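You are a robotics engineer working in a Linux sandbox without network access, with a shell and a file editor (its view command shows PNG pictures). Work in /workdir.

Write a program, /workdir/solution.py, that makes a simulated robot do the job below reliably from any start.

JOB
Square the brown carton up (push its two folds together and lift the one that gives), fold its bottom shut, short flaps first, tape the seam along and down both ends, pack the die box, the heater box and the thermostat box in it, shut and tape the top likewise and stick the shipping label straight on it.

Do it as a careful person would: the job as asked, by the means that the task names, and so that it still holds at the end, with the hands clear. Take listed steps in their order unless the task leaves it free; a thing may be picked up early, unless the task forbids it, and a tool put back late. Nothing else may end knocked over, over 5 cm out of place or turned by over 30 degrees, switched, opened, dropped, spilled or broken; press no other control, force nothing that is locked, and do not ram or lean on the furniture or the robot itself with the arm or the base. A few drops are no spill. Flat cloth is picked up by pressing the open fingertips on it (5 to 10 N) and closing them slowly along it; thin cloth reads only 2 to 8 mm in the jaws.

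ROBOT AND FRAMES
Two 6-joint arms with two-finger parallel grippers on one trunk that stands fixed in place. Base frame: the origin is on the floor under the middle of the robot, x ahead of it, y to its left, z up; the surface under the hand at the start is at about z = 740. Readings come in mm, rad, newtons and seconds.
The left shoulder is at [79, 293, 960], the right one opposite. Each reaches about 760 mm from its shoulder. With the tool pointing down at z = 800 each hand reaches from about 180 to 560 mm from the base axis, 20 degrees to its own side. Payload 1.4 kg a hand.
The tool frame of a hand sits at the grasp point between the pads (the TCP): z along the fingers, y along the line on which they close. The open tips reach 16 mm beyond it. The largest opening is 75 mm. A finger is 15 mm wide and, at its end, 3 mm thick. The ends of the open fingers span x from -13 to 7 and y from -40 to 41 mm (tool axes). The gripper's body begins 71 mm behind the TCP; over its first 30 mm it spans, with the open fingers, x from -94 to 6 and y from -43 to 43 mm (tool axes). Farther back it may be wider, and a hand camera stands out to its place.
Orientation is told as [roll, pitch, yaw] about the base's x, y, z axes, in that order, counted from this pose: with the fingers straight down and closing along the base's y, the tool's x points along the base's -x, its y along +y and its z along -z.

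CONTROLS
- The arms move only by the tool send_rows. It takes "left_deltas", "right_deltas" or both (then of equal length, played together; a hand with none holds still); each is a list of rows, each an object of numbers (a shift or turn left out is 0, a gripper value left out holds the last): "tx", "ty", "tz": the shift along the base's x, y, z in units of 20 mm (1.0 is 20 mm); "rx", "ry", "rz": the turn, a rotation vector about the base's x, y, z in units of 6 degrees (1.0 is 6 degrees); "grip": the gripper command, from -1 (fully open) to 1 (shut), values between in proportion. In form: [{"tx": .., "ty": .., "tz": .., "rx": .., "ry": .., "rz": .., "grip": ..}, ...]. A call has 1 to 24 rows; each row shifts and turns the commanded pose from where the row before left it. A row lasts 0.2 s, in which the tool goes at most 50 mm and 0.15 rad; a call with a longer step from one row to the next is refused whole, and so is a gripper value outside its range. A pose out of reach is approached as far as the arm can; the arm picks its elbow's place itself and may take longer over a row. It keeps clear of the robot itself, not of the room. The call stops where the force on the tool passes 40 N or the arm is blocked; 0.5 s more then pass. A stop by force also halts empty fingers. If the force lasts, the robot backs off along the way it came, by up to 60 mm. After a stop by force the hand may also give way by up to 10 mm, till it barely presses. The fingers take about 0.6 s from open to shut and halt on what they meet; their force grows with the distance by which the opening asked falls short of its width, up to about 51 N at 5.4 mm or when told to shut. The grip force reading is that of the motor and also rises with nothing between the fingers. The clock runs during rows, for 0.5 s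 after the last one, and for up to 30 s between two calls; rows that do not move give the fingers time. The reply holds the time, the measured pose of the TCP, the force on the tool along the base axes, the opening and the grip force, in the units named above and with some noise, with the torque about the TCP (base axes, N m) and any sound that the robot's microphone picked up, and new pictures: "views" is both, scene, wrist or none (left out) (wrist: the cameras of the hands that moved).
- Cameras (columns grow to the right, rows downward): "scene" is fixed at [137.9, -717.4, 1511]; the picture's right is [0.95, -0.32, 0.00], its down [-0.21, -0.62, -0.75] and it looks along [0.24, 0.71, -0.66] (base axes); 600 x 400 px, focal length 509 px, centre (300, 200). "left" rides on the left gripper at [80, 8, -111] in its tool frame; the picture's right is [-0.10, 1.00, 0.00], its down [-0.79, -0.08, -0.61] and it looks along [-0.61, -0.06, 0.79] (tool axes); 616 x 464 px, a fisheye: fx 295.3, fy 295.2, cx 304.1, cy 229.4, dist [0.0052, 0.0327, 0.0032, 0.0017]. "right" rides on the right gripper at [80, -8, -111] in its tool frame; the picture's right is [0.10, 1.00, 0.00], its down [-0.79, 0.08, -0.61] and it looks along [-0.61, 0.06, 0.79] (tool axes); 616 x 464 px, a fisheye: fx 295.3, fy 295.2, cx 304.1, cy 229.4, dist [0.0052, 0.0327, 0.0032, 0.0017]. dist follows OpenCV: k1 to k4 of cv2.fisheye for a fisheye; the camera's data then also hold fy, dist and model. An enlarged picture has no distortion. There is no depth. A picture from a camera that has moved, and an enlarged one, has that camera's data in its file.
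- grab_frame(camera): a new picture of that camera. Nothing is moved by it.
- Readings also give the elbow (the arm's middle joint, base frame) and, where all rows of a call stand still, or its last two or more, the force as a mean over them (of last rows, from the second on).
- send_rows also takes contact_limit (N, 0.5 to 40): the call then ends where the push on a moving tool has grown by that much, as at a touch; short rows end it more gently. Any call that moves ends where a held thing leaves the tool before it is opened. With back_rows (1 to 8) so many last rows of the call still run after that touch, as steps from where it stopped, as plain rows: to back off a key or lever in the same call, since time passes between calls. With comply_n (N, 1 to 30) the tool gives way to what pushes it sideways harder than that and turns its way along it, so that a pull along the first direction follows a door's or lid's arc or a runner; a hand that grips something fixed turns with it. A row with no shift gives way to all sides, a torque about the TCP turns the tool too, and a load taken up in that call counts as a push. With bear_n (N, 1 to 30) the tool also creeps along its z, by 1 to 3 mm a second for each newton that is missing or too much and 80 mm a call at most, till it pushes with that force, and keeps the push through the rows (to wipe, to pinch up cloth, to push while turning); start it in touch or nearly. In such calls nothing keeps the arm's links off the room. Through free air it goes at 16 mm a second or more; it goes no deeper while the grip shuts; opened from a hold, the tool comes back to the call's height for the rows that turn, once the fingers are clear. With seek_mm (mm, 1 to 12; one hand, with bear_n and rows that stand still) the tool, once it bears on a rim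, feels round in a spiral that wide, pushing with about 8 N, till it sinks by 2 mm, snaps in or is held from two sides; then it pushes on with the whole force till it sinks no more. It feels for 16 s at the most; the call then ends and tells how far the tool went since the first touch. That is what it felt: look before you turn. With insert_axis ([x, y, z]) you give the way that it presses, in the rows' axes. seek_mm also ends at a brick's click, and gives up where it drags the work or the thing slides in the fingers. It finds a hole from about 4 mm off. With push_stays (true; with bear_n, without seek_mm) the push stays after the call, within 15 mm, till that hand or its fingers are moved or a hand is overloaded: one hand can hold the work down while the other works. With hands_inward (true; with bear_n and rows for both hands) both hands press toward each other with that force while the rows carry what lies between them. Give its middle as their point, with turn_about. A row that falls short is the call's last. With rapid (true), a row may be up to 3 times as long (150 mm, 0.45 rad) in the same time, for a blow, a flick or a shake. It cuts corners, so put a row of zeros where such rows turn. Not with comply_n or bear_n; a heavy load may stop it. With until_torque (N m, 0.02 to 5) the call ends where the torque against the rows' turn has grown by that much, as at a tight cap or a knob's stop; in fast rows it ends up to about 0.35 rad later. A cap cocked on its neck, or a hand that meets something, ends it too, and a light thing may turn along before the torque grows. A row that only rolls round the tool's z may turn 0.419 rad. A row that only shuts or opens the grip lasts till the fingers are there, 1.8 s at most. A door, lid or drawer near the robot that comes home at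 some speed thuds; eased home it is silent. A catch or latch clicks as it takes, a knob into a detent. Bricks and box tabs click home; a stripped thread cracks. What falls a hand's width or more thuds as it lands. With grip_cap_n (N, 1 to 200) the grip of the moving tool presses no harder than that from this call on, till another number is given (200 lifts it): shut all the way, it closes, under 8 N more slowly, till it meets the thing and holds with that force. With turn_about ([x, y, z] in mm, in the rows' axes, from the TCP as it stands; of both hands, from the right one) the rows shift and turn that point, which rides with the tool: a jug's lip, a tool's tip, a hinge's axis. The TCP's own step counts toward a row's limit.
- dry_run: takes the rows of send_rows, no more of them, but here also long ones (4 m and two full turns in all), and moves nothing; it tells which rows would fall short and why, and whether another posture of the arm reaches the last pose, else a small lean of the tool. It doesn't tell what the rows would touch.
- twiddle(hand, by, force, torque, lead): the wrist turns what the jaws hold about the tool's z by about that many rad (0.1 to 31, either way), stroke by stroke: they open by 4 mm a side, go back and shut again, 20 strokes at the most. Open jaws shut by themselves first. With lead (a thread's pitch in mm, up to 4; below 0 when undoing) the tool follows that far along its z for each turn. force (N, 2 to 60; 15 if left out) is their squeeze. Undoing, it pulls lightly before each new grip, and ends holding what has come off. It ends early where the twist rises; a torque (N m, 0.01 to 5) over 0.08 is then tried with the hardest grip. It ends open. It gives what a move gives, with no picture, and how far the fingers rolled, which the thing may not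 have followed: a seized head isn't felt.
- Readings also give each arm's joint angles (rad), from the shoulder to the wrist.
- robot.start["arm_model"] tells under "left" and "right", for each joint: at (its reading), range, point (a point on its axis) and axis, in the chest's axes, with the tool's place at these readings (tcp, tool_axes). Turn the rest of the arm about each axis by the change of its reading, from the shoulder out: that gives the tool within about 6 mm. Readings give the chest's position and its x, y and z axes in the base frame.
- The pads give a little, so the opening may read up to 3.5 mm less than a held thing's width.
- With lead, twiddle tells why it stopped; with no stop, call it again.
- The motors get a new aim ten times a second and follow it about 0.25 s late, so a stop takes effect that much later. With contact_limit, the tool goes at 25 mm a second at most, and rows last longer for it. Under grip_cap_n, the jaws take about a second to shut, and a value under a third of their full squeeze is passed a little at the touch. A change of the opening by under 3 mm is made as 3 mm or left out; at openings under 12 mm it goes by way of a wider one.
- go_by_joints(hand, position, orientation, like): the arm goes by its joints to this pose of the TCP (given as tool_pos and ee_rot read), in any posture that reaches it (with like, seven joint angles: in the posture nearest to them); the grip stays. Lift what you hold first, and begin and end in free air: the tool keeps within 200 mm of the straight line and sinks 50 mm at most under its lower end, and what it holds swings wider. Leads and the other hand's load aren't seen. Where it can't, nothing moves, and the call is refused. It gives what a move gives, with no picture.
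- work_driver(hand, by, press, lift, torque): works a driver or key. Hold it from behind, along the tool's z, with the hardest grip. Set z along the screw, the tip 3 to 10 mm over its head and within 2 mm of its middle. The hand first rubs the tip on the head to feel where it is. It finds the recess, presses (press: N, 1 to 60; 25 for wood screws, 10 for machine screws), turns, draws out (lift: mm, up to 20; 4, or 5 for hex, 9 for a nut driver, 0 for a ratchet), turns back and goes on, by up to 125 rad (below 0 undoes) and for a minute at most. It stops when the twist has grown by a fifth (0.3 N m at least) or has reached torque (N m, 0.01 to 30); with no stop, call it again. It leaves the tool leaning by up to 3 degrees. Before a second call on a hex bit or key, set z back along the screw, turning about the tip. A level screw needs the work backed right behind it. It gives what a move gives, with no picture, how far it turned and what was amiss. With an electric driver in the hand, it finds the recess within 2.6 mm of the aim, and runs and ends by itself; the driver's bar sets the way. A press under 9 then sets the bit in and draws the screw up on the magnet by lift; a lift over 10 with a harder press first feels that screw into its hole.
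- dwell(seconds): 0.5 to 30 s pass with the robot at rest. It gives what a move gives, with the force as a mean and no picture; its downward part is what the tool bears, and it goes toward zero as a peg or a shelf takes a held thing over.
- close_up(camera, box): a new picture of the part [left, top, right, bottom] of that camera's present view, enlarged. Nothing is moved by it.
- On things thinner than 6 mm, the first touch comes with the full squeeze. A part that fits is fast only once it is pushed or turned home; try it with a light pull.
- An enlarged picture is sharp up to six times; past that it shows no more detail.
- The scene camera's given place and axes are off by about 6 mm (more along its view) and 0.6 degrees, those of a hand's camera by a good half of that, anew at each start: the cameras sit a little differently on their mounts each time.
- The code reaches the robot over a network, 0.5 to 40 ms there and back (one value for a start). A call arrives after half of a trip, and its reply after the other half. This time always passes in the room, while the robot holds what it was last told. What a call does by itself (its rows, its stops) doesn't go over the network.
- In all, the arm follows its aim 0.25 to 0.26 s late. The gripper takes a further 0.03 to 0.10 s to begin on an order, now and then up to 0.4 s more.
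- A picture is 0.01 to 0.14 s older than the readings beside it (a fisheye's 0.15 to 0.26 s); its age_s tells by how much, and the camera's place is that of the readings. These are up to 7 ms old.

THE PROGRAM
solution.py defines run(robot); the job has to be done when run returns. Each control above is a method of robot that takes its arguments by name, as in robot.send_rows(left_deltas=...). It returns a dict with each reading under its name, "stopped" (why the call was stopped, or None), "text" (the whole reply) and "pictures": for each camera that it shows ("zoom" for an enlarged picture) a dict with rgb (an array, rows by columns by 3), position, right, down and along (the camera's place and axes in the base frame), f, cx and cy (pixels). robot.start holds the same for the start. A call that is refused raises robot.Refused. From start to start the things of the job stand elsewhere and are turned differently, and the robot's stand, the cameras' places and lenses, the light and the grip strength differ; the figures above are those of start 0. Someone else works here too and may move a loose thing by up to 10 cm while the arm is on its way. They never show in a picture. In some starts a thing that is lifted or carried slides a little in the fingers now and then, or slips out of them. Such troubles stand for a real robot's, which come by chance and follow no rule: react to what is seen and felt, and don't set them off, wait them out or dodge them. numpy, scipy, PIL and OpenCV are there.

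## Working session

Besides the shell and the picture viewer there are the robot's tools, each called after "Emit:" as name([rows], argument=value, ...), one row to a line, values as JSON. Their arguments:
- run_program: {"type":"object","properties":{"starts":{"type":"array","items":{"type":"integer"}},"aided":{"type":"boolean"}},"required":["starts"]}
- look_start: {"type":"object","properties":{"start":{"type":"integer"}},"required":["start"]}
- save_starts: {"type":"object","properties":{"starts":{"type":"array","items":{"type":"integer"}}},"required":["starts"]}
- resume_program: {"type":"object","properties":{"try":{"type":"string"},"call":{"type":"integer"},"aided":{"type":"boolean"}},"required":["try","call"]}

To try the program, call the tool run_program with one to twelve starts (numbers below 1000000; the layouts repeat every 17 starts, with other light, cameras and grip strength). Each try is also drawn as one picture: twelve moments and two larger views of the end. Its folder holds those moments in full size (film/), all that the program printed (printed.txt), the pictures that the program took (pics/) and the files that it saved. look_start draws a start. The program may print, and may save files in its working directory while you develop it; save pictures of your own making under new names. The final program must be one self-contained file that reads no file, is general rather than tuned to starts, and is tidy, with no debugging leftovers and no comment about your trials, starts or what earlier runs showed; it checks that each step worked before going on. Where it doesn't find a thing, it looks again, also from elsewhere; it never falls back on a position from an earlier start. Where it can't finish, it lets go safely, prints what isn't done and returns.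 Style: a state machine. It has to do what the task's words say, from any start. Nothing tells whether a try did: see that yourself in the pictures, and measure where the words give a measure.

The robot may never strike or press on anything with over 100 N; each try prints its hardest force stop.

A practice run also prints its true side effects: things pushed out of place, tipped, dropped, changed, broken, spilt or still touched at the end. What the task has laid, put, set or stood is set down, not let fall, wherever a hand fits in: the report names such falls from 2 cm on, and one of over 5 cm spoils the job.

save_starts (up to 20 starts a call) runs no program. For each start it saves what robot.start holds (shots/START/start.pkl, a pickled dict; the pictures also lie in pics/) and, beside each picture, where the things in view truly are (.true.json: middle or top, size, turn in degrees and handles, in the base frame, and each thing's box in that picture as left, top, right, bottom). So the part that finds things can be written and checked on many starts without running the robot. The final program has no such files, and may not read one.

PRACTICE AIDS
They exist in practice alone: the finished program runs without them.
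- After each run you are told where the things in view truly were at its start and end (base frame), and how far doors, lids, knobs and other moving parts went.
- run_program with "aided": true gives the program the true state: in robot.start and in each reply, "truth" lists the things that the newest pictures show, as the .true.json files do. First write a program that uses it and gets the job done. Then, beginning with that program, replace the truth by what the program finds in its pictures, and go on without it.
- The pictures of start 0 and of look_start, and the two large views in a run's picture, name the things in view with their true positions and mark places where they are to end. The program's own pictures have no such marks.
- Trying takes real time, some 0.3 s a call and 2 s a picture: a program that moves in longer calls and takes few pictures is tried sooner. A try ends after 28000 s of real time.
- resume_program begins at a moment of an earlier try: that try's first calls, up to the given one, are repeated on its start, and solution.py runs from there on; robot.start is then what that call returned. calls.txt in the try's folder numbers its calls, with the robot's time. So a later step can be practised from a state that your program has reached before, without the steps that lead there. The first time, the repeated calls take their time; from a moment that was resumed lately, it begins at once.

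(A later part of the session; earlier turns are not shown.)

```bash
cd /workdir && cat src/f_sight.py
```

```text
class Sight:
    """The cameras. They find the things, and their own errors and those of the arms.

    bias: the scene camera's shift and turn, then for each arm its joints' offsets, its shift and that of its camera."""
    REGION = V(150, -700), V(900, 480)
    FIRST = {LEFT: 6, RIGHT: 18}

    def __init__(self, rig, space):
        self.rig, self.space, self.things = rig, space, things_of_the_job()
        self.white = {camera: white_of(picture) for camera, picture in rig.now['pictures'].items()}
        root = np.diag([6, 6, 8, 0.01, 0.01, 0.01] + 2*[0.01, 0.012, 0.012, 0.05, 0.035, 0.035, 4, 4, 3, 4, 3, 5])
        for h, k in self.FIRST.items():
            root[k + 6:k + 9, k:k + 6] = -rig.arm[h].levers(rig.joints(h), TCP).T @ root[k:k + 6, k:k + 6]
        self.prior = self.bias, self.spread = np.zeros(len(root)), root @ root.T
        self.views = [self.view(camera, rig.now['pictures'][camera], True) for camera in ('scene', *HANDS)]
        self.wide = self.views[0]

    def view(self, camera, picture, check_mount=False, bare=None):
        view = View(picture, self.white[camera], len(self.bias))
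        if camera == 'scene':
            view.gain[:, :6] = np.eye(6)
        else:
            arm, q, k = self.rig.nominal[camera], self.rig.joints(camera), self.FIRST[camera]
            view.pivot, R = arm.pose(q)
            view.gain[:3, k + 9:k + 12] = R
            if check_mount:
                self.check_mount(view, R, self.rig.gap(camera))
            view.gain[:, k:k + 9] = np.block([[arm.levers(q, TCP).T, np.eye(3)], [arm.chain(q)[2].T, np.zeros((3, 3))]])
            view.doubt = V(1.3, 1.3, 1.3, 0.006, 0.006, 0.006)
        view.error = view.gain @ self.bias
        for h in HANDS:
            centres, radii = self.rig.arm[h].spheres(self.rig.joints(h))
            shown = np.ones(len(radii), bool)
            shown[Arm.HAND_BALLS:-Arm.LINKS] = h != bare
            shown[Arm.PALM:Arm.HAND_BALLS] = shown[-Arm.LINKS:] = h != camera
            view.hide(centres[shown], radii[shown] + 3)
        return view

    def check_mount(self, view, R, gap):
        """Learns how a hand's camera sits from where it shows the open fingers."""
        fingers = Thing([Block(view.pivot + R @ (side*gap/2*EY) - TABLE*EZ, (2, 2*side, 2), 'dark', R, FINGER) for side in (-1, 1)])
        fingers.doubt, view.doubt = np.zeros(3), V(0.5, 0.5, 0.5, 0, 0, 0)
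        fit = Fit([view], [fingers], *self.prior, (10, 6, 3, 2, 1.5))
        if fit.match > 0.55:
            self.bias, self.prior = self.bias + fit.bias - self.prior[0], (fit.bias, fit.spread)

    def take(self, camera, points=None, **how):
        """A new picture; of the scene camera, enlarged round these points. What the hands hold is left out, but for a bare one."""
        if camera == 'scene' and points is not None:
            uv, size = self.wide.project(points, self.bias[:6]), V(*self.wide.grey.shape[::-1])
            half = np.clip(((np.ptp(uv, axis=0) + 70)/size).max(), 0.25, 1)*size/2
            middle = np.clip((uv.min(0) + uv.max(0))/2, half, size - half)
            if half[0] < 0.42*size[0]:
                box = [round(v) for v in (*middle - half, *middle + half)]
                return self.view(camera, self.rig.call('close_up', camera=camera, box=box)['pictures']['zoom'], **how)
        return self.view(camera, self.rig.call('grab_frame', camera=camera)['pictures'][camera], **how)

    def search(self, view, name, low, high):
        """Seeks a thing between two corners of the table, and notes where and in which form it is."""
        thing, found = self.things[name], []
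        before = thing.form
        for thing.form in thing.forms or [before]:
            view.error = view.gain @ self.bias
            starts = likely_states(view, thing, low, high, self.space.blocks([name]))
            for state, score in [start for start in starts if start[1] > 0.25] + [(thing.x, 0.5)]*(name in self.space.things):
                fit = Fit([view], [thing], self.bias, self.spread, (14, 8, 5, 3, 3), [state])
                if fit.match > 0.72 and fit.sight > thing.enough:
                    found.append((fit.match + 0.4*score + 0.2*fit.sight, thing.form, fit.states[0]))
        view.error, thing.form = view.gain @ self.bias, before
        if found:
            _, thing.form, thing.x = max(found, key=lambda option: option[0])
            self.space.things[name] = thing
        return bool(found)

    def calibrate(self, views, known, reach, trust):
        """Fits all the known things at once, and learns the errors from that."""
        things = list(self.space.things.values())
        fit = things and Fit(views, things, *known, reach, trust=trust, guess=self.bias)
        if not fit or fit.match < 0.7 or fit.matched < 25:
            return False
        self.bias, self.spread = fit.bias, fit.spread
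        for h, k in self.FIRST.items():
            self.rig.arm[h].offset, self.rig.arm[h].shift = fit.bias[k:k + 6], fit.bias[k + 6:k + 9]
        for thing, state in zip(things, fit.states):
            thing.x = state
        return True

    def gather(self, view):
        """Learns from a view, and seeks in it what is still missing."""
        if view.doubt.any() and not self.calibrate([view], (self.bias, 2*self.spread), (35, 25, 15, 8, 5), 8):
            return
        self.views.append(view)
        for name, thing in self.things.items():
            fit = name in self.space.things and Fit([view], [thing], self.bias, self.spread, (6, 3))
            if not fit or fit.match < 0.6 and fit.sight > thing.enough:
                self.search(view, name, *self.REGION)
        self.calibrate(self.views, self.prior, (6, 3), 1)

    def survey(self):
        """Finds all the things, from the scene camera and from postures of the hands all over the table."""
        first, self.views = self.views, []
        self.gather(first[0])
        table = np.array([(x, y, TABLE) for x in (250, 400, 550) for y in range(-450, 301, 150)])
        self.space.make_way(self.wide.eye, table)
        self.gather(self.take('scene'))
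        for view in first[1:]:
            self.gather(view)
        for look in (((400, 200, 890, 0, 10), (330, -170, 860, 30, 0)), ((380, -10, 860, 30, 10), (400, -450, 890, 0, 10)),
                     ((440, -60, 870, 20, 35), (330, -400, 860, -20, 20)), ((300, 220, 900, -10, 0), (400, -230, 860, 25, 30))):
            self.space.travel(**{h: self.space.posture(h, V(x, y, z), rot(EX, -roll*self.rig.arm[h].side) @ rot(EY, -pitch) @ DOWN)
                                 for h, (x, y, z, roll, pitch) in zip(HANDS, look)})
            for h in HANDS:
                self.gather(self.take(h, check_mount=True))
        for x, y in ((230, 130), (240, 300), (560, 250), (600, 20), (420, 380), (280, -480), (500, -560), (260, -200)):
            h = LEFT if y > -100 else RIGHT
            if len(self.space.things) < len(self.things) and self.peek(h, V(x, y, TABLE + 60), 1):
                self.gather(self.take(h))
        missing = [name for name in self.things if name not in self.space.things]
        if missing:
            raise Trouble(f"can't find the {' and the '.join(missing)}")
        if not self.calibrate(self.views, self.prior, (4, 3, 3), 1):
            raise Trouble("the pictures don't agree")
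        self.turn_by_slots(self.things['carton'])
        self.find_leaflet()

    def find_leaflet(self):
        """The leaflet stands at the back and faces the robot; it is known by its drawings."""
        leaflet = Thing(LEAFLET, 90)
        leaflet.x[2] = -90
        leaflet.x, score = max((likely_states(view, leaflet, *self.REGION, self.space.blocks())[0] for view in self.views),
                               key=lambda found: found[1])
        if score > 0.45:
            self.space.things['leaflet'] = leaflet

    def turn_by_slots(self, carton):
        """The flat carton's heading runs from its short upper panel to its long one; the slots lie between them."""
        def darkness(side):
            lines = np.array([[(side*(u - 30), side*v, 10) for v in (*range(-112, -60, 6), *range(64, 116, 6))] for u in range(-8, 9)])
            total = 0
            for view in self.views:
                uv = view.project(carton.place + lines @ carton.axes.T)
                shade = (np.log(sample(view.grey, uv) + 0.05)*sample(view.whole, uv).min(0)).sum(1)
                total += np.median(shade) - shade.min()
            return total
        carton.x[2] = wrap(carton.x[2] + 180*(darkness(-1) > darkness(1)))

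    def peek(self, h, target, side):
        """Points a hand's camera at a place, from one side or the other."""
        arm = self.rig.arm[h]
        poses = [rz(heading(target - arm.base) + turn) @ rot(EX, roll) @ rot(EY, -pitch) @ DOWN
                 for pitch in (5, 20, 35, 50) for roll in (0, 20*side) for turn in (0, 35*side)]
        q, margin = (np.array(part) for part in zip(*(arm.solve(target - far*R[:, 2], R) for far in (170, 230) for R in poses)))
        worth = np.minimum(np.minimum(margin, self.space.room({h: q})), 20) - 0.1*np.arange(len(q))
        if worth.max() > 0:
            self.space.travel(**{h: q[np.argmax(worth)]})
        return worth.max() > 0

    def glances(self, points, camera, free):
        """Ever more laborious views of these points; only the free hands are moved for them."""
        if camera:
            yield self.take(camera)
        uv = self.wide.project(points, self.bias[:6])
        if ((uv > 0) & (uv < self.wide.grey.shape[::-1])).all(1).mean() > 0.6:
            if sum(self.space.hiding(h, self.rig.joints(h), self.wide.eye, points) for h in HANDS) < 0.3 or not free:
                yield self.take('scene', points)
            if free:
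                self.space.make_way(self.wide.eye, points, free)
                yield self.take('scene', points)
        middle = points.mean(0)
        for h in sorted(free, key=lambda h: norm(middle - self.rig.arm[h].base)):
            for side in (1, -1):
                if self.peek(h, middle, side):
                    yield self.take(h)

    def locate(self, name, camera=None, free=HANDS):
        """Finds a thing again; this hand's camera is tried first. Returns the view that shows it."""
        thing = self.things[name]
        before = thing.corners()
        for view in self.glances(before, camera, free):
            if self.search(view, name, thing.x[:2] - 150, thing.x[:2] + 150):
                return view
        self.space.make_way(self.wide.eye, before, free)
        view = self.take('scene')
        expect(self.search(view, name, *self.REGION), f"can't find the {name}")
        return view

    def check_hold(self, h, form, origin, axes, doubt, *cameras):
        """Where the thing in a hand truly is: its origin and axes, given as they should be; None if it doesn't show there."""
        thing = Held(form, origin, axes, *self.rig.pose(h), doubt)
        fit = Fit([self.take(camera, thing.corners(), bare=h) for camera in cameras], [thing], self.bias, self.spread)
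        return thing.pose(fit.states[0]) if fit.match > 0.5 and fit.matched > 12 else None

    def shows(self, view, paint, points):
        """The share of those of these points in sight that have this paint."""
        uv = view.project(points)[None]
        seen = sample(view.whole, uv) > 0.9
        expect(seen.mean() > 0.5, 'the view is blocked')
        return float((sample(view.paint(paint), uv)[seen] > 0.4).mean())

    def recheck(self, name, *cameras, tolerance=14):
        """A last look before a thing is touched: is it still where it was?"""
        thing = self.things[name]
        views, fits = [self.take(camera, thing.corners()) for camera in cameras], []
        for thing.form in thing.forms or [thing.form]:
            fits.append((Fit(views, [thing], self.bias, self.spread, (18, 10, 6, 3, 3), trust=2), thing.form))
        fit, thing.form = max(fits, key=lambda option: option[0].match)
        expect(fit.match > 0.55 or fit.sight < 0.1, f'the {name} is no longer where it was')
        if fit.matched > 25:
            before, thing.x = thing.x, fit.states[0]
            expect(norm((thing.x - before)[:3]) < tolerance, f'the {name} has moved')
        return fit
```

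```bash
cd /workdir && cat src/g_skill.py
```

```text
# ---------------------------------------------------------------- the hands' skills

class Grip:
    """How a thing is held: the TCP and the tool's axes in the thing's own axes, the width between the jaws, and its drawbacks."""

    def __init__(self, at, R, width, opening, squeeze, cost=0.0):
        self.at, self.R, self.width, self.opening, self.squeeze, self.cost = at, R, width, opening, squeeze, cost

    def goal(self, x, up=0.0, back=0.0, **how):
        R = rz(x[2]) @ self.R
        return Goal(on_table(x) + rz(x[2]) @ self.at + up*EZ - back*R[:, 2], R, point=TCP, **how)


class Hands:
    """What the hands can do."""
    SIDES = {LEFT: 0, RIGHT: 180}
    CLAMP_RANGE = -138, -42

    def __init__(self, rig):
        self.rig, self.space = rig, Space(rig)
        self.sight = Sight(rig, self.space)
        self.things, self.carton = self.sight.things, self.sight.things['carton']
        self.held, self.packed = {}, []

    def stand_aside(self, *hands):
        self.space.make_way(self.sight.wide.eye, self.carton.corners(), hands, 270)

    def lean(self, h, slants, spots, later=(), twists=(0, -25, 25)):
        """Axes in which shut fingers best reach these spots (a place and the heading of the push), as for a push along x.

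        At the later spots the carton has come along."""
        options = grid(slants, range(-30, 55, 10), twists, (1, -1))
        R = np.array([frame(V(tand(slant), side*tand(pitch), -1), y=-side*EX) @ rz(twist) for slant, pitch, twist, side in options])
        rate = np.min([self.space.rate(h, at, rz(a) @ R, gap=0, tips=False, **{how: ['carton']})
                       for how, places in (('touching', spots), ('without', later)) for at, a in places], 0)
        best = np.argmax(np.minimum(rate, 22) - np.abs(options[:, :3] - V(slants[0], 10, 0)) @ V(0.15, 0.05, 0.08))
        expect(rate[best] > -5, f'no room for the {h} hand')
        return R[best]

    def press(self, h, normal, force, point=TIP):
        """Presses on a face that is about where the hand is meant to be; returns how much farther on it is."""
        start = self.rig.wanted(h, point)[0]
        for _ in range(4):
            self.rig.move(**{h: Goal(push=force*normal, point=point)})
            at = self.rig.wanted(h, point)[0]
            beyond = (self.rig.where(h, point) - at) @ normal
            self.rig.move(**{h: Goal(at + beyond*normal, push=force*normal, point=point)}, speed=60)
            if abs(beyond) < 3:
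                break
        return (self.rig.where(h, point) - start) @ normal

    def clamp(self, path, half, hover, squeeze=6):
        """Takes the carton between the shut fingers of both hands and carries it along a path of middles and headings."""
        rig, flat = self.rig, self.carton.flat
        (first, a), (last, b) = path[0], path[-1]
        stops = [(first, a), (first + hover*EZ, a), *path[1:], (last + hover*EZ, b)]
        R, offset = {}, dict.fromkeys(HANDS, np.zeros(3))
        for h, side in self.SIDES.items():
            spots = [(middle - (half + 8)*toward(c + side), c + side) for middle, c in stops]
            R[h] = self.lean(h, (10, 18) if flat else (32, 40, 48, 22), spots[:2], spots[2:])

        def goals(middle, c, out, force=None):
            return {h: Goal(middle + offset[h] - (half + out)*toward(c + side), rz(c + side) @ R[h], 0,
                            None if force is None else force*toward(c + side)) for h, side in self.SIDES.items()}

        def go(*steps, **how):
            rig.move(**{h: [goals(*step)[h] for step in steps] for h in HANDS}, **how)

        def check(c):
            span = (rig.where(RIGHT) - rig.where(LEFT)) @ toward(c)
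            expect(-17 < span - 2*half < 15, "the carton isn't between the fingers")
        wide = 12 if flat else 20
        self.space.approach(**goals(first + hover*EZ, a, wide + 6))
        self.sight.recheck('carton', *HANDS)
        go((first + 25*flat*EZ, a, wide), settle=3)
        if flat:
            go((first - 6*EZ, a, wide, 0), speed=60)
            offset = {h: (rig.where(h) - first)*EZ for h in HANDS}
        go((first, a, wide, 0), (first, a, -4, 0), (first, a, 0, squeeze/2), (first, a, 0, squeeze), speed=40)
        check(a)
        for k in range(1, len(path), 3):
            for h in HANDS:
                rig.steer(h, [toward(path[k - 1][1]), EZ][:1 + flat])
            go(*[(middle, c, 0, squeeze) for middle, c in path[k:k + 3]], speed=70, turn=30)
            check(path[k:k + 3][-1][1])
        go((last, b, 0, 0), (last + 3*EZ, b, wide, 0), speed=60)
        go((last + hover*EZ, b, wide + 6))

    def quarter_turns(self, yaw, turn):
        """Splits a turn of the carton into clampings: for each the side that is taken (0 to 3) and the share of the turn done."""
        steps, done = [], 0.0
        while not steps or abs(turn - done) > 2:
            headings = wrap(yaw + done + 90*np.arange(4) + 90) - 90
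            gains = np.clip(headings + turn - done, *self.CLAMP_RANGE) - headings
            usable = (headings >= self.CLAMP_RANGE[0] - 3) & (headings <= self.CLAMP_RANGE[1] + 3)
            side = int(np.argmin(np.abs(turn - done - gains) + 1000*~usable + 3*(np.arange(4) % 2)))
            done += gains[side]
            steps.append((side, min(1.0, done/turn) if abs(turn) > 2 else 1.0))
        return steps[:-1] + [(steps[-1][0], 1.0)]

    def sweep(self, states, sides):
        """Points that the carton covers in these states, with room for the fingers on these sides."""
        a, b = self.carton.reach()
        sheet = grid(np.linspace(-a, a, int(a/15)), np.linspace(-b, b, int(b/15)), [15] if self.carton.flat else [25, 75])
        fingers = grid((-1, 1), (-15, 0, 15), (45,)) if self.carton.flat else np.zeros((0, 3))
        return np.vstack([on_table(x) + np.vstack([sheet, fingers*V((a, b)[side % 2] + 35, 1, 1) @ rz(90*side).T]) @ rz(x[2]).T
                          for x, side in zip(states, sides)])

    def way_for_carton(self, target, loose=()):
        """The clearest way to a place and heading: its states, the side that is clamped at each, and the least room on it."""
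        start = self.carton.x[:3]
        steps = self.quarter_turns(start[2], target[2] - start[2])
        shares = np.concatenate([np.linspace(a, b, 6) for a, (_, b) in zip([0] + [share for _, share in steps], steps)])
        sides = np.repeat([side for side, _ in steps], 6)
        ways = []
        for bulge in grid((0, -25, 25, -50), (0, -25, 25, -50, 50), (0,)):
            states = start + shares[:, None]*(target - start) + np.sin(math.pi*shares)[:, None]*bulge
            room = np.array([self.space.distance(self.sweep([x], [side]), ['carton', *loose]).min() for x, side in zip(states, sides)])
            ways.append((np.minimum(room, 20).mean() + min(room[1:].min(), 15) - 0.04*norm(bulge), states, room[1:].min()))
            if ways[-1][0] >= 35:
                break
        _, states, room = max(ways, key=lambda way: way[0])
        return states, sides, room

    def shift_carton(self, target, slack=V(15, 15, 5)):
        """Slides the carton to a place and heading."""
        carton = self.carton
        for _ in range(7):
            self.sight.locate('carton')
            if (np.abs(carton.x[:3] - target) < slack).all():
                return
            states, sides, _ = self.way_for_carton(target)
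            height = TABLE if carton.flat else carton.middle()[2] + 18
            path = [(V(x, y, height), wrap(yaw + 90*sides[0])) for x, y, yaw in states[:6]]
            lifted = [(middle + (10 if carton.flat else 4)*EZ, a) for middle, a in path]
            self.clamp([path[0], *lifted, path[-1]], carton.reach()[sides[0] % 2] + carton.flat, *((70, 4.5) if carton.flat else (90, 6 + len(self.packed))))
            carton.x[:3] = states[5]
        raise Trouble("the carton doesn't go where it should")

    def turn_carton(self, degrees, place=None):
        """Slides the standing carton to its place, with either end toward this heading."""
        yaw = self.carton.x[2]
        self.shift_carton(V(*(self.bench if place is None else place), yaw + wrap(degrees - yaw, 180)))

    def roll_carton(self, before, height, place, form):
        """Rolls the carton a quarter turn away from the robot, into another form, and sets it down at a place.

        It is lifted by a point on its ends, so far before its middle and at this height, and swings round by its own weight."""
        carton = self.carton
        carton.x[2] = a = wrap(carton.x[2] + 90, 180) - 90
        ahead, lying = toward(a + 90), carton.form.lying
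        at = carton.place - before*ahead + height*EZ + lying*(height - 72)/tand(carton.x[3])*toward(a)
        beyond = before + (74 if not lying else 52 if carton.form.lower_shut else 121)
        end = on_table(place) + (height - (74 if lying else 121))*ahead + (beyond - 1)*EZ
        top = end*FLAT + (TABLE + math.hypot(beyond, height) + 18)*EZ - 10*ahead
        path = [(at + s*(top - at), a) for s in np.linspace(0, 1, 4)] + [(top + s*(end - top) + lift*EZ, a) for s, lift in ((0.5, 0), (1, 0), (1, -1))]
        carton.forms = [carton.form, form]
        try:
            self.clamp(path, 104, 100, 5)
            carton.x[:2], carton.form = place, form
        finally:
            self.space.things['carton'] = unknown = Thing([Block((0, 0, 88), (220, 300, 176))])
            unknown.x = V(*(carton.x[:2] + place)/2, a)

    def fold(self, flap, path):
        """One hand pushes a flap in about its crease, while the other keeps the carton from sliding.

        The path gives the fingertips' way inward and upward from the crease, and the slope and strength of their push."""
        rig, carton = self.rig, self.carton
        self.sight.locate('carton')
        crease, inward = carton.crease(flap)
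        h, a = (LEFT if inward[1] < 0 else RIGHT), heading(inward)
        across = (carton.LONG, carton.SHORT)[flap > 1] + carton.CARD

        def spot(d, z):
            return crease + d*inward + z*EZ
        before, carton.x[4 + flap] = carton.x[4 + flap], 120
        try:
            pusher = rz(a) @ self.lean(h, (22, 30, 14), [(spot(*step[:2]), a) for step in [(-25, 90), *path]])
        finally:
            carton.x[4 + flap] = before
        backstop = rz(a + 180) @ self.lean(OTHER[h], (25, 33, 17), [(spot(across + d, z), a + 180) for d, z in ((25, 90), (4, -16))])

        def go(*steps, **how):
            rig.move(**{h: [Goal(spot(d, z), pusher, 0, push) for (d, z, push), _ in steps],
                        OTHER[h]: [Goal(spot(across + d, z), backstop, 0, push) for _, (d, z, push) in steps]}, **how)
        self.space.approach(**{h: Goal(spot(-25, 90), pusher, 0), OTHER[h]: Goal(spot(across + 25, 90), backstop, 0)})
        self.sight.recheck('carton', *HANDS)
        crease = carton.crease(flap)[0]
        go(((-22, 57, None), (20, -16, None)), settle=3)
        steps = [((d, z, force*(cosd(slope)*inward - sind(slope)*EZ)), (4, -16, -0.7*force*cosd(slope)*inward)) for d, z, slope, force in path]
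        go(((-12, 57, TOUCH), (4, -16, TOUCH)), *steps[:3], speed=60)
        go(*steps[3:], speed=60, hold=10*(flap > 1))
        short = (rig.where(h) - rig.wanted(h)[0]) @ EZ
        go(((50, 22, TOUCH), (10, -16, TOUCH)), ((35, 55, TOUCH), (25, -10, TOUCH)), speed=80)
        go(((25, 90, None), (25, 90, None)))
        return short

    def rate_grips(self, h, name, grips, x):
        """How well a thing in this state can be taken with each grip."""
        at, R = (np.array([getattr(grip, part) for grip in grips]) for part in ('at', 'R'))
        at, R, gaps = on_table(x) + at @ rz(x[2]).T, rz(x[2]) @ R, np.array([grip.opening for grip in grips])
        rate = np.zeros(len(grips))
        for gap in set(gaps):
            k = gaps == gap
            rate[k] = np.min([self.space.rate(h, at[k] - back*R[k, :, 2], R[k], TCP, gap=gap, without=[name]) for back in (0, 35, 70)], 0)
        return rate

    def take(self, h, name, grip):
        """Grips a thing and lifts it."""
        rig, arm, thing = self.rig, self.rig.arm[h], self.things[name]
        self.space.approach(**{h: grip.goal(thing.x, back=70, gap=grip.opening)})
        self.sight.recheck(name, h)
        rig.move(**{h: grip.goal(thing.x, back=30)}, settle=2)
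        rig.move(**{h: grip.goal(thing.x, push=TOUCH)}, speed=80)
        rig.move(**{h: Goal(gap=0, push=TOUCH)}, hold=7, cap=grip.squeeze)
        if abs(rig.gap(h) + 1 - grip.width) > 5:
            rig.move(**{h: Goal(gap=grip.opening, push=TOUCH)}, hold=3, cap=200)
            raise Trouble(f"the {name} isn't in the fingers")
        off = grip.R.T @ (thing.axes.T @ (rig.where(h, TCP) - thing.place) - grip.at)
        grip = Grip(grip.at + grip.R @ (off*V(1, 0, 1)), grip.R, grip.width, grip.opening, grip.squeeze)
        balls = thing.balls()
        arm.held = np.column_stack([(balls[:, :3] - grip.at) @ grip.R, balls[:, 3]])
        arm.load = thing.weight, arm.held[:, :3].mean(0)
        self.held[h] = name, grip
        del self.space.things[name]
        rig.move(**{h: grip.goal(thing.x, up=25)}, speed=100)

    def check_grip(self, h, form, *cameras):
        """Looks how a held thing sits in the fingers by now."""
        name, grip = self.held[h]
        expect(self.rig.gap(h) > grip.width - 8, f'the {name} has slipped out of the fingers')
        tcp, R = self.rig.pose(h)
        axes = R @ grip.R.T
        seen = self.sight.check_hold(h, form, tcp - axes @ grip.at, axes, (5, 1.5, 5, 0.7, 5, 0.7), *cameras)
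        if seen is not None:
            origin, axes = seen
            self.held[h] = name, Grip(axes.T @ (tcp - origin), axes.T @ R, grip.width, grip.opening, grip.squeeze)
        return self.held[h][1]

    def let_go(self, h, gap):
        name, _ = self.held.pop(h)
        arm = self.rig.arm[h]
        arm.held, arm.load = np.zeros((0, 4)), None
        self.rig.move(**{h: Goal(gap=gap, push=TOUCH)}, hold=3, cap=200)
        return name

    def put(self, h, x):
        """Sets what a hand holds down on the table."""
        name, grip = self.held[h]
        self.space.approach(**{h: grip.goal(x, up=25)})
        self.rig.move(**{h: grip.goal(x, up=12)}, settle=3)
        self.rig.move(**{h: grip.goal(x, up=-2, push=TOUCH)}, speed=40)
        self.things[name].x, self.space.things[name] = x, self.things[name]
        self.let_go(h, grip.opening)
        self.rig.move(**{h: grip.goal(x, back=70)})

    def back_off(self):
        """Takes both hands off whatever they touch; what they have lost is noted as lying about."""
        for h, (name, grip) in list(self.held.items()):
            if self.rig.gap(h) < grip.width - 8:
                self.space.things[self.let_go(h, grip.opening)] = self.things[name]
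        goals = {}
        for h in HANDS:
            at, R = self.rig.where(h), self.rig.wanted(h)[1]
            away = unit((at - self.carton.place)*FLAT)
            ways = np.array([at + far*unit(way) for far in (100, 70, 35, 10) for way in (-R[:, 2], EZ - R[:, 2], EZ, EZ + away)])
            q, margin = self.rig.arm[h].solve(ways - R @ TIP, np.array([R]*len(ways)))
            worth = np.minimum(np.minimum(margin, self.space.room({h: q})), 15) - 0.7*np.arange(len(ways))
            goals[h] = [Goal(at, push=TOUCH), Goal(ways[np.argmax(worth)])]
        self.rig.move(**goals, speed=100)
        self.rig.realign()
```

```bash
cd /workdir && sed -n 1,250p src/h_job.py
```

```text
# ---------------------------------------------------------------- the job

def tilted(degrees):
    """Tool axes with x along x and the fingers down, but pointing along x by so much."""
    return frame(V(sind(degrees), 0, -cosd(degrees)), x=EX)


def box_grips(box):
    length, width, height = 2*box.form[0].half
    grips = []
    for turn in (0, 180) + (90, 270)*int(length < 70):
        across = length if turn % 180 else width
        for tilt, roll, shift, extra in grid((15, 0, -18, -35, -50), (0, -10, 10, -20, 20), (0, -25, 25)[:1 + 2*(length > 70)], (24, 14)):
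            grips.append(Grip(rz(turn) @ V(shift, 0, height - 4), rz(turn) @ rot(EX, roll) @ tilted(tilt), across, min(75, across + extra),
                              14, 0.5*abs(roll) + 0.05*abs(tilt) + 0.1*abs(shift) + 0.5*(24 - min(extra, 75 - across))))
    return grips


def packing_grips(box):
    length, width, height = 2*box.form[0].half
    return [Grip(rz(turn) @ V(14*(length > 70), 0, height - 4), rz(turn) @ tilted(23), width, width + extra, 14, 0.5*(24 - extra))
            for turn in (0, 180) for extra in (23, 14)]


HANDLE = V(-62, -19, 25)
TURNING_GRIPS = [Grip(HANDLE, rot(EY, -pitch) @ DOWN, 20, 52, 200, 0.1*pitch) for pitch in (5, 20, 35)]
TAPING_GRIP = Grip(HANDLE, tilted(33), 20, 52, 200)
ROLLER = V(141, -50, 29)
SHORT_FOLD = ((-2, 58, 0, 2), (20, 55, 20, 4), (41, 43, 45, 4), (52, 22, 70, 4), (53, 2, 90, 4), (52, -11, 90, 4))
LONG_FOLD = ((-4, 58, 0, 2), (8, 58, 15, 5), (20, 56, 25, 6), (41, 43, 45, 6), (52, 22, 70, 6), (53, 4, 90, 6), (53, 2, 90, 9))
LANES = {'die box': (1, 37, -24, 0), 'heater box': (1, 35, 36, 9), 'thermostat box': (-1, 62, -20, 0)}


class Job(Hands):
    """The state machine. Each state looks, acts, checks what came of it and names the next state."""

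    TRIES = 5

    def __init__(self, rig):
        super().__init__(rig)
        self.failures, self.taped, self.troubled = collections.Counter(), 0, False

    def step(self, state):
        if self.troubled:
            self.recover()
        return getattr(self, state)()

    def run(self, state='survey'):
        while state != 'done':
            try:
                state = self.step(state)
            except Trouble as why:
                print(f"{state.replace('_', ' ')}: {why}")
                self.troubled = True
                self.failures[state] += 1
                if self.failures[state] >= self.TRIES:
                    return

    def recover(self):
        """Frees the hands, so that a state can begin anew."""
        self.back_off()
        for h, (name, _) in list(self.held.items()):
            self.put(h, self.things[name].x)
        self.troubled = False

    def survey(self):
        self.sight.survey()
        self.measure_table()
        return 'ready_gun'

    def measure_table(self):
        """The table reaches at least as far as what stands on it; the room's wall may be right beside that."""
        feet = np.vstack([self.things[name].corners() for name in (*BOXES, 'label feeder')] + [self.carton.place - 70*EX])
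        self.feet, self.left_end = feet, max(340, feet[:, 1].max())
        self.space.room_parts.append(Block((500, self.left_end + 290, 1000), (2000, 400, 2000)))
        self.gun_home = self.things['tape gun'].x.copy()

    def front(self, y):
        """From where on there is table for certain."""
        return np.minimum(330, (self.feet[:, 0] + 0.12*np.abs(self.feet[:, 1] - np.asarray(y)[..., None])).min(-1))

    def best_grip(self, h, name, grips, *states):
        rate = np.min([self.rate_grips(h, name, grips, x) for x in states], 0)
        worth = np.minimum(rate, 15) - [grip.cost for grip in grips] - 100*(rate < 3)
        return grips[np.argmax(worth)], worth.max()

    def gun_stand(self):
        """Where the gun lies so that the hand can take it from the front, out of the carton's way."""
        gun, roll, options = self.things['tape gun'], GUN[1].centre*FLAT, []
        start = on_table(self.gun_home) + rz(self.gun_home[2]) @ roll
        for dx, dy, yaw in grid((0, -30, 30, -60), (0, -35, -70), (45, 58, 70, 82)):
            x = V(*(start + V(dx, dy, 0) - rz(yaw) @ roll)[:2], yaw)
            balls = gun.balls()
            room = (self.space.distance(on_table(x) + balls[:, :3] @ rz(yaw).T, ['tape gun']) - balls[:, 3]).min()
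            reach = min(self.rate_grips(RIGHT, 'tape gun', [TAPING_GRIP], x)[0],
                        self.best_grip(RIGHT, 'tape gun', TURNING_GRIPS, gun.x, x)[1] + 8)
            cost = 0.03*abs(dx) - 0.03*dy + 0.1*max(0, start[1] + dy + 470) + 0.2*max(0, self.front(x[1]) + 40 - start[0] - dx)
            options.append((min(room, 25) + min(reach, 18) - cost, x))
        return max(options, key=lambda option: option[0])[1]

    def move_gun(self, x):
        gun = self.things['tape gun']
        self.take(RIGHT, 'tape gun', self.best_grip(RIGHT, 'tape gun', TURNING_GRIPS, gun.x, x)[0])
        grip = self.held[RIGHT][1]
        self.rig.move(right=[grip.goal(gun.x + s*(x - gun.x), up=25) for s in (0.5, 1)], speed=100, turn=30)
        self.put(RIGHT, x)

    def ready_gun(self):
        self.sight.locate('tape gun')
        self.stand = self.gun_stand()
        self.move_gun(self.stand)
        return 'make_room'

    def squaring_room(self, x):
        """Points that the carton and the fingers pass while it is squared up."""
        wall = [(-170 - d, v, d + 5) for d in range(0, 101, 20) for v in np.linspace(-121, 121, 9)]
        fingers = [(u, v, z) for u, z in ((-200, 15), (-235, 50), (-265, 80), (205, 15), (235, 55)) for v in (-20, 0, 25, 50)]
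        return np.vstack([on_table(x) + np.array(wall + fingers) @ rz(x[2]).T, self.sweep([x], [0])])

    def working_room(self, place):
        """Points that the standing carton passes as it is turned."""
        return on_table(place) + np.array([r*toward(a) + z*EZ for r in (50, 100, 135) for a in range(0, 360, 12) for z in (20, 75)])

    def choose_places(self):
        """Where the carton is squared up, and where it then stands."""
        fixed, yaw = ['carton', *BOXES], self.carton.x[2]
        front = float(self.front(-120))

        def worth(points):
            near = np.minimum(self.space.distance(points, ['carton']), 15)
            return 2*min(self.space.distance(points, fixed).min(), 20) + 0.3*np.mean(np.sort(near)[:10]).clip(-20)
        self.bench = max(grid((370, 385, 400, 415), range(-170, -99, 15)),
                         key=lambda p: worth(self.working_room(p)) - 0.1*abs(p[1] + 125) - 0.15*abs(p[0] - max(385, front + 90)))
        self.flat_place = max(grid(range(340, 441, 20), range(-230, -39, 15), yaw + wrap(V(-90, -98, -82) - yaw)),
                              key=lambda x: worth(self.squaring_room(x)) - 0.4*abs(wrap(x[2] + 90))
                              - 0.04*abs(x[1] + 130) - 0.1*abs(x[0] - 385) - 0.3*max(0, front + 60 - x[0]))
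        states, sides, _ = self.way_for_carton(self.flat_place, BOXES)
        self.keep_free = np.vstack([self.sweep(states, sides), self.squaring_room(self.flat_place), self.working_room(self.bench)])

    def spots_for(self, name):
        """Free places for a box, from which it can be packed; the handiest first."""
        box = self.things[name]
        xs = grid(range(220, 541, 20), np.arange(60, self.left_end, 20), range(0, 180, 15))
        R, part = turns(xs[:, 2]), box.form[0]
        places = np.column_stack([xs[:, :2], np.full(len(xs), TABLE)])
        rim = places[:, None] + (part.centre + grid(np.linspace(-1, 1, 6), (-1, 0, 1), (0,))*part.half) @ np.swapaxes(R, 1, 2)
        room = self.space.distance(rim, [name]).min(1)
        keep = (room > 18) & (rim[..., 1].max(1) < self.left_end) & (rim[..., 0].min(1) > self.front(xs[:, 1]) - 10)
        xs, R, places, room = xs[keep], R[keep], places[keep], room[keep]
        aside = part.distance((self.keep_free - places[:, None]) @ R).min(1)
        reach = np.max([np.min([self.space.rate(LEFT, places + R @ (grip.at - back*grip.R[:, 2]), R @ grip.R, TCP, gap=grip.opening,
                                                without=[name]) for back in (0, 70)], 0) for grip in packing_grips(box)[::2]], 0)
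        worth = np.minimum(reach, 15) + 0.4*np.minimum(room, 50) + np.minimum(aside, 25) - 0.02*np.linalg.norm(places - box.place, axis=1)
        return [xs[k] for k in np.argsort(-worth) if reach[k] > 5 and aside[k] > 10]

    def move_box(self, name):
        """Sets a box down at a better place; tells whether there is one that the hand gets it to."""
        box = self.things[name]
        grips = box_grips(box)
        grips = [grip for grip, rate in zip(grips, self.rate_grips(LEFT, name, grips, box.x)) if rate > 3]
        for spot in self.spots_for(name)[:40*bool(grips)]:
            grip, worth, x = max(((*self.best_grip(LEFT, name, grips, box.x, x), x) for x in (spot, spot - V(0, 0, 180))),
                                 key=lambda option: option[1])
            if worth > -50:
                self.take(LEFT, name, grip)
                self.put(LEFT, x)
                return True
        return False

    def make_room(self):
        """Moves the boxes that lie where the carton has to go."""
        self.choose_places()
        room = {name: self.things[name].blocks()[0].distance(self.keep_free).min() for name in BOXES}
        for name in sorted(BOXES, key=room.get):
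            if room[name] < 8:
                self.sight.locate(name)
                if self.move_box(name):
                    return 'make_room'
        return 'square_up'

    def square_up(self):
        """Pushes the two folds together, lifts the right one, and bends the walls well past square so that they stay."""
        self.shift_carton(self.flat_place, V(12, 8, 5))
        rig, carton = self.rig, self.carton
        u, v, _ = carton.axes.T
        upright = rz(carton.x[2] + 90) @ DOWN

        def slanted(degrees):
            return rot(v, degrees) @ upright

        def tips(height, **how):
            return {LEFT: Goal(carton.place - 182*u + height*EZ, slanted(-28), 0, **how),
                    RIGHT: Goal(carton.place + 186*u + height*EZ, slanted(25), 0, **how)}
        self.space.approach(**tips(70))
        self.sight.recheck('carton', *HANDS)
        rig.move(**tips(22), settle=2)
        rig.move(**tips(-7, push=TOUCH), speed=60)
        level = rig.where(RIGHT)[2] + 0.32*rig.now['right_contact_force'][2] + (8, 6.5, 9.5, 5.5)[self.failures['square_up'] % 4]
        anchor, down = rig.where(LEFT), -7*EZ

        def fold(far):
            return anchor*FLAT + far*u + level*EZ
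        rig.move(left=Goal(anchor, push=down), right=Goal(fold(366)), speed=40, settle=0.8)
        rig.move(right=Goal(fold(328), push=TOUCH), speed=25)
        anchor, start = rig.where(LEFT), rig.where(RIGHT)
        expect(abs((start - anchor) @ u - 343) < 7, "the folds aren't between the fingers")
        rig.move(left=[Goal(push=force*u + down) for force in (3, 6, 9, 12)],
                 right=[Goal(start, push=-force*u) for force in (6, 8, 12, 16)], speed=50)
        hinge = start - 140*(cosd(2)*u + sind(2)*EZ)

        def arc(angle, radius=140):
            return hinge + radius*(cosd(angle)*u + sind(angle)*EZ)
        for steps in ((8, 16), (15, 16), (25, 12)), ((40, 4), (55, 2)), ((70, 2), (85, 2), (100, 2)):
            for angle, force in steps:
                line = unit(arc(angle) - anchor)
                rig.move(left=Goal(R=slanted(-max(28, angle - 60)), push=max(0, force - 4)*line + down),
                         right=Goal(arc(angle), slanted(25 + 0.3*min(angle, 40)), push=-force*line), speed=60)
            expect(norm(rig.where(RIGHT) - arc(angle)) < 14, "the carton doesn't open")
        corner = rig.where(RIGHT) + 3*EZ - 3*u

        def over(at, slant, beyond=20):
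            return Goal(at + rot(v, slant - 17) @ (2*u - beyond*EZ), slanted(slant) @ rot(EY, 0.6*slant - 12), push=TOUCH)
        carton.x[:4] = *(anchor + 103*u)[:2], carton.x[2], 90
        rig.move(right=[over(corner, 20, 8), over(corner, 0, 14), over(corner - 4*EZ, -25)], speed=40)
        hinge = corner - 144*EZ
        rig.move(left=[Goal(anchor + 12*(EZ - u), push=TOUCH), Goal(anchor + 110*EZ - 90*u), Goal(anchor + 170*EZ - 200*u, slanted(-28))], speed=100)
        rig.move(right=[over(arc(angle), -25) for angle in (105, 120, 132, 141)], speed=60)
        rig.call('dwell', seconds=20)
        rig.move(right=[over(arc(angle, 144), -25) for angle in (135, 120, 105, 90, 75)], speed=60)
        rig.move(right=Goal(hinge + 70*u + 185*EZ))
        carton.x[3], carton.doubt[3] = 85, 12
        return 'stand_up'

    def stand_up(self):
        """Stands the lying carton on its far end."""
        carton = self.carton
        self.sight.locate('carton')
        if carton.form.lying:
            self.roll_carton(38 if carton.form.lower_shut else 33, 33, self.bench, carton.form._replace(lying=False))
            self.sight.locate('carton')
            expect(not carton.form.lying, "the carton doesn't stand")
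        carton.forms = []
        return 'pack' if carton.form.lower_shut else 'fold_short_flaps'

    def fold_short_flaps(self):
        """Folds them well past flat, one by one, and then holds both down for a while, so that they spring back less."""
        rig, carton = self.rig, self.carton
        self.turn_carton(-90)
        carton.doubt[4:] = 15, 15, 5, 5
        for flap in (0, 1):
```

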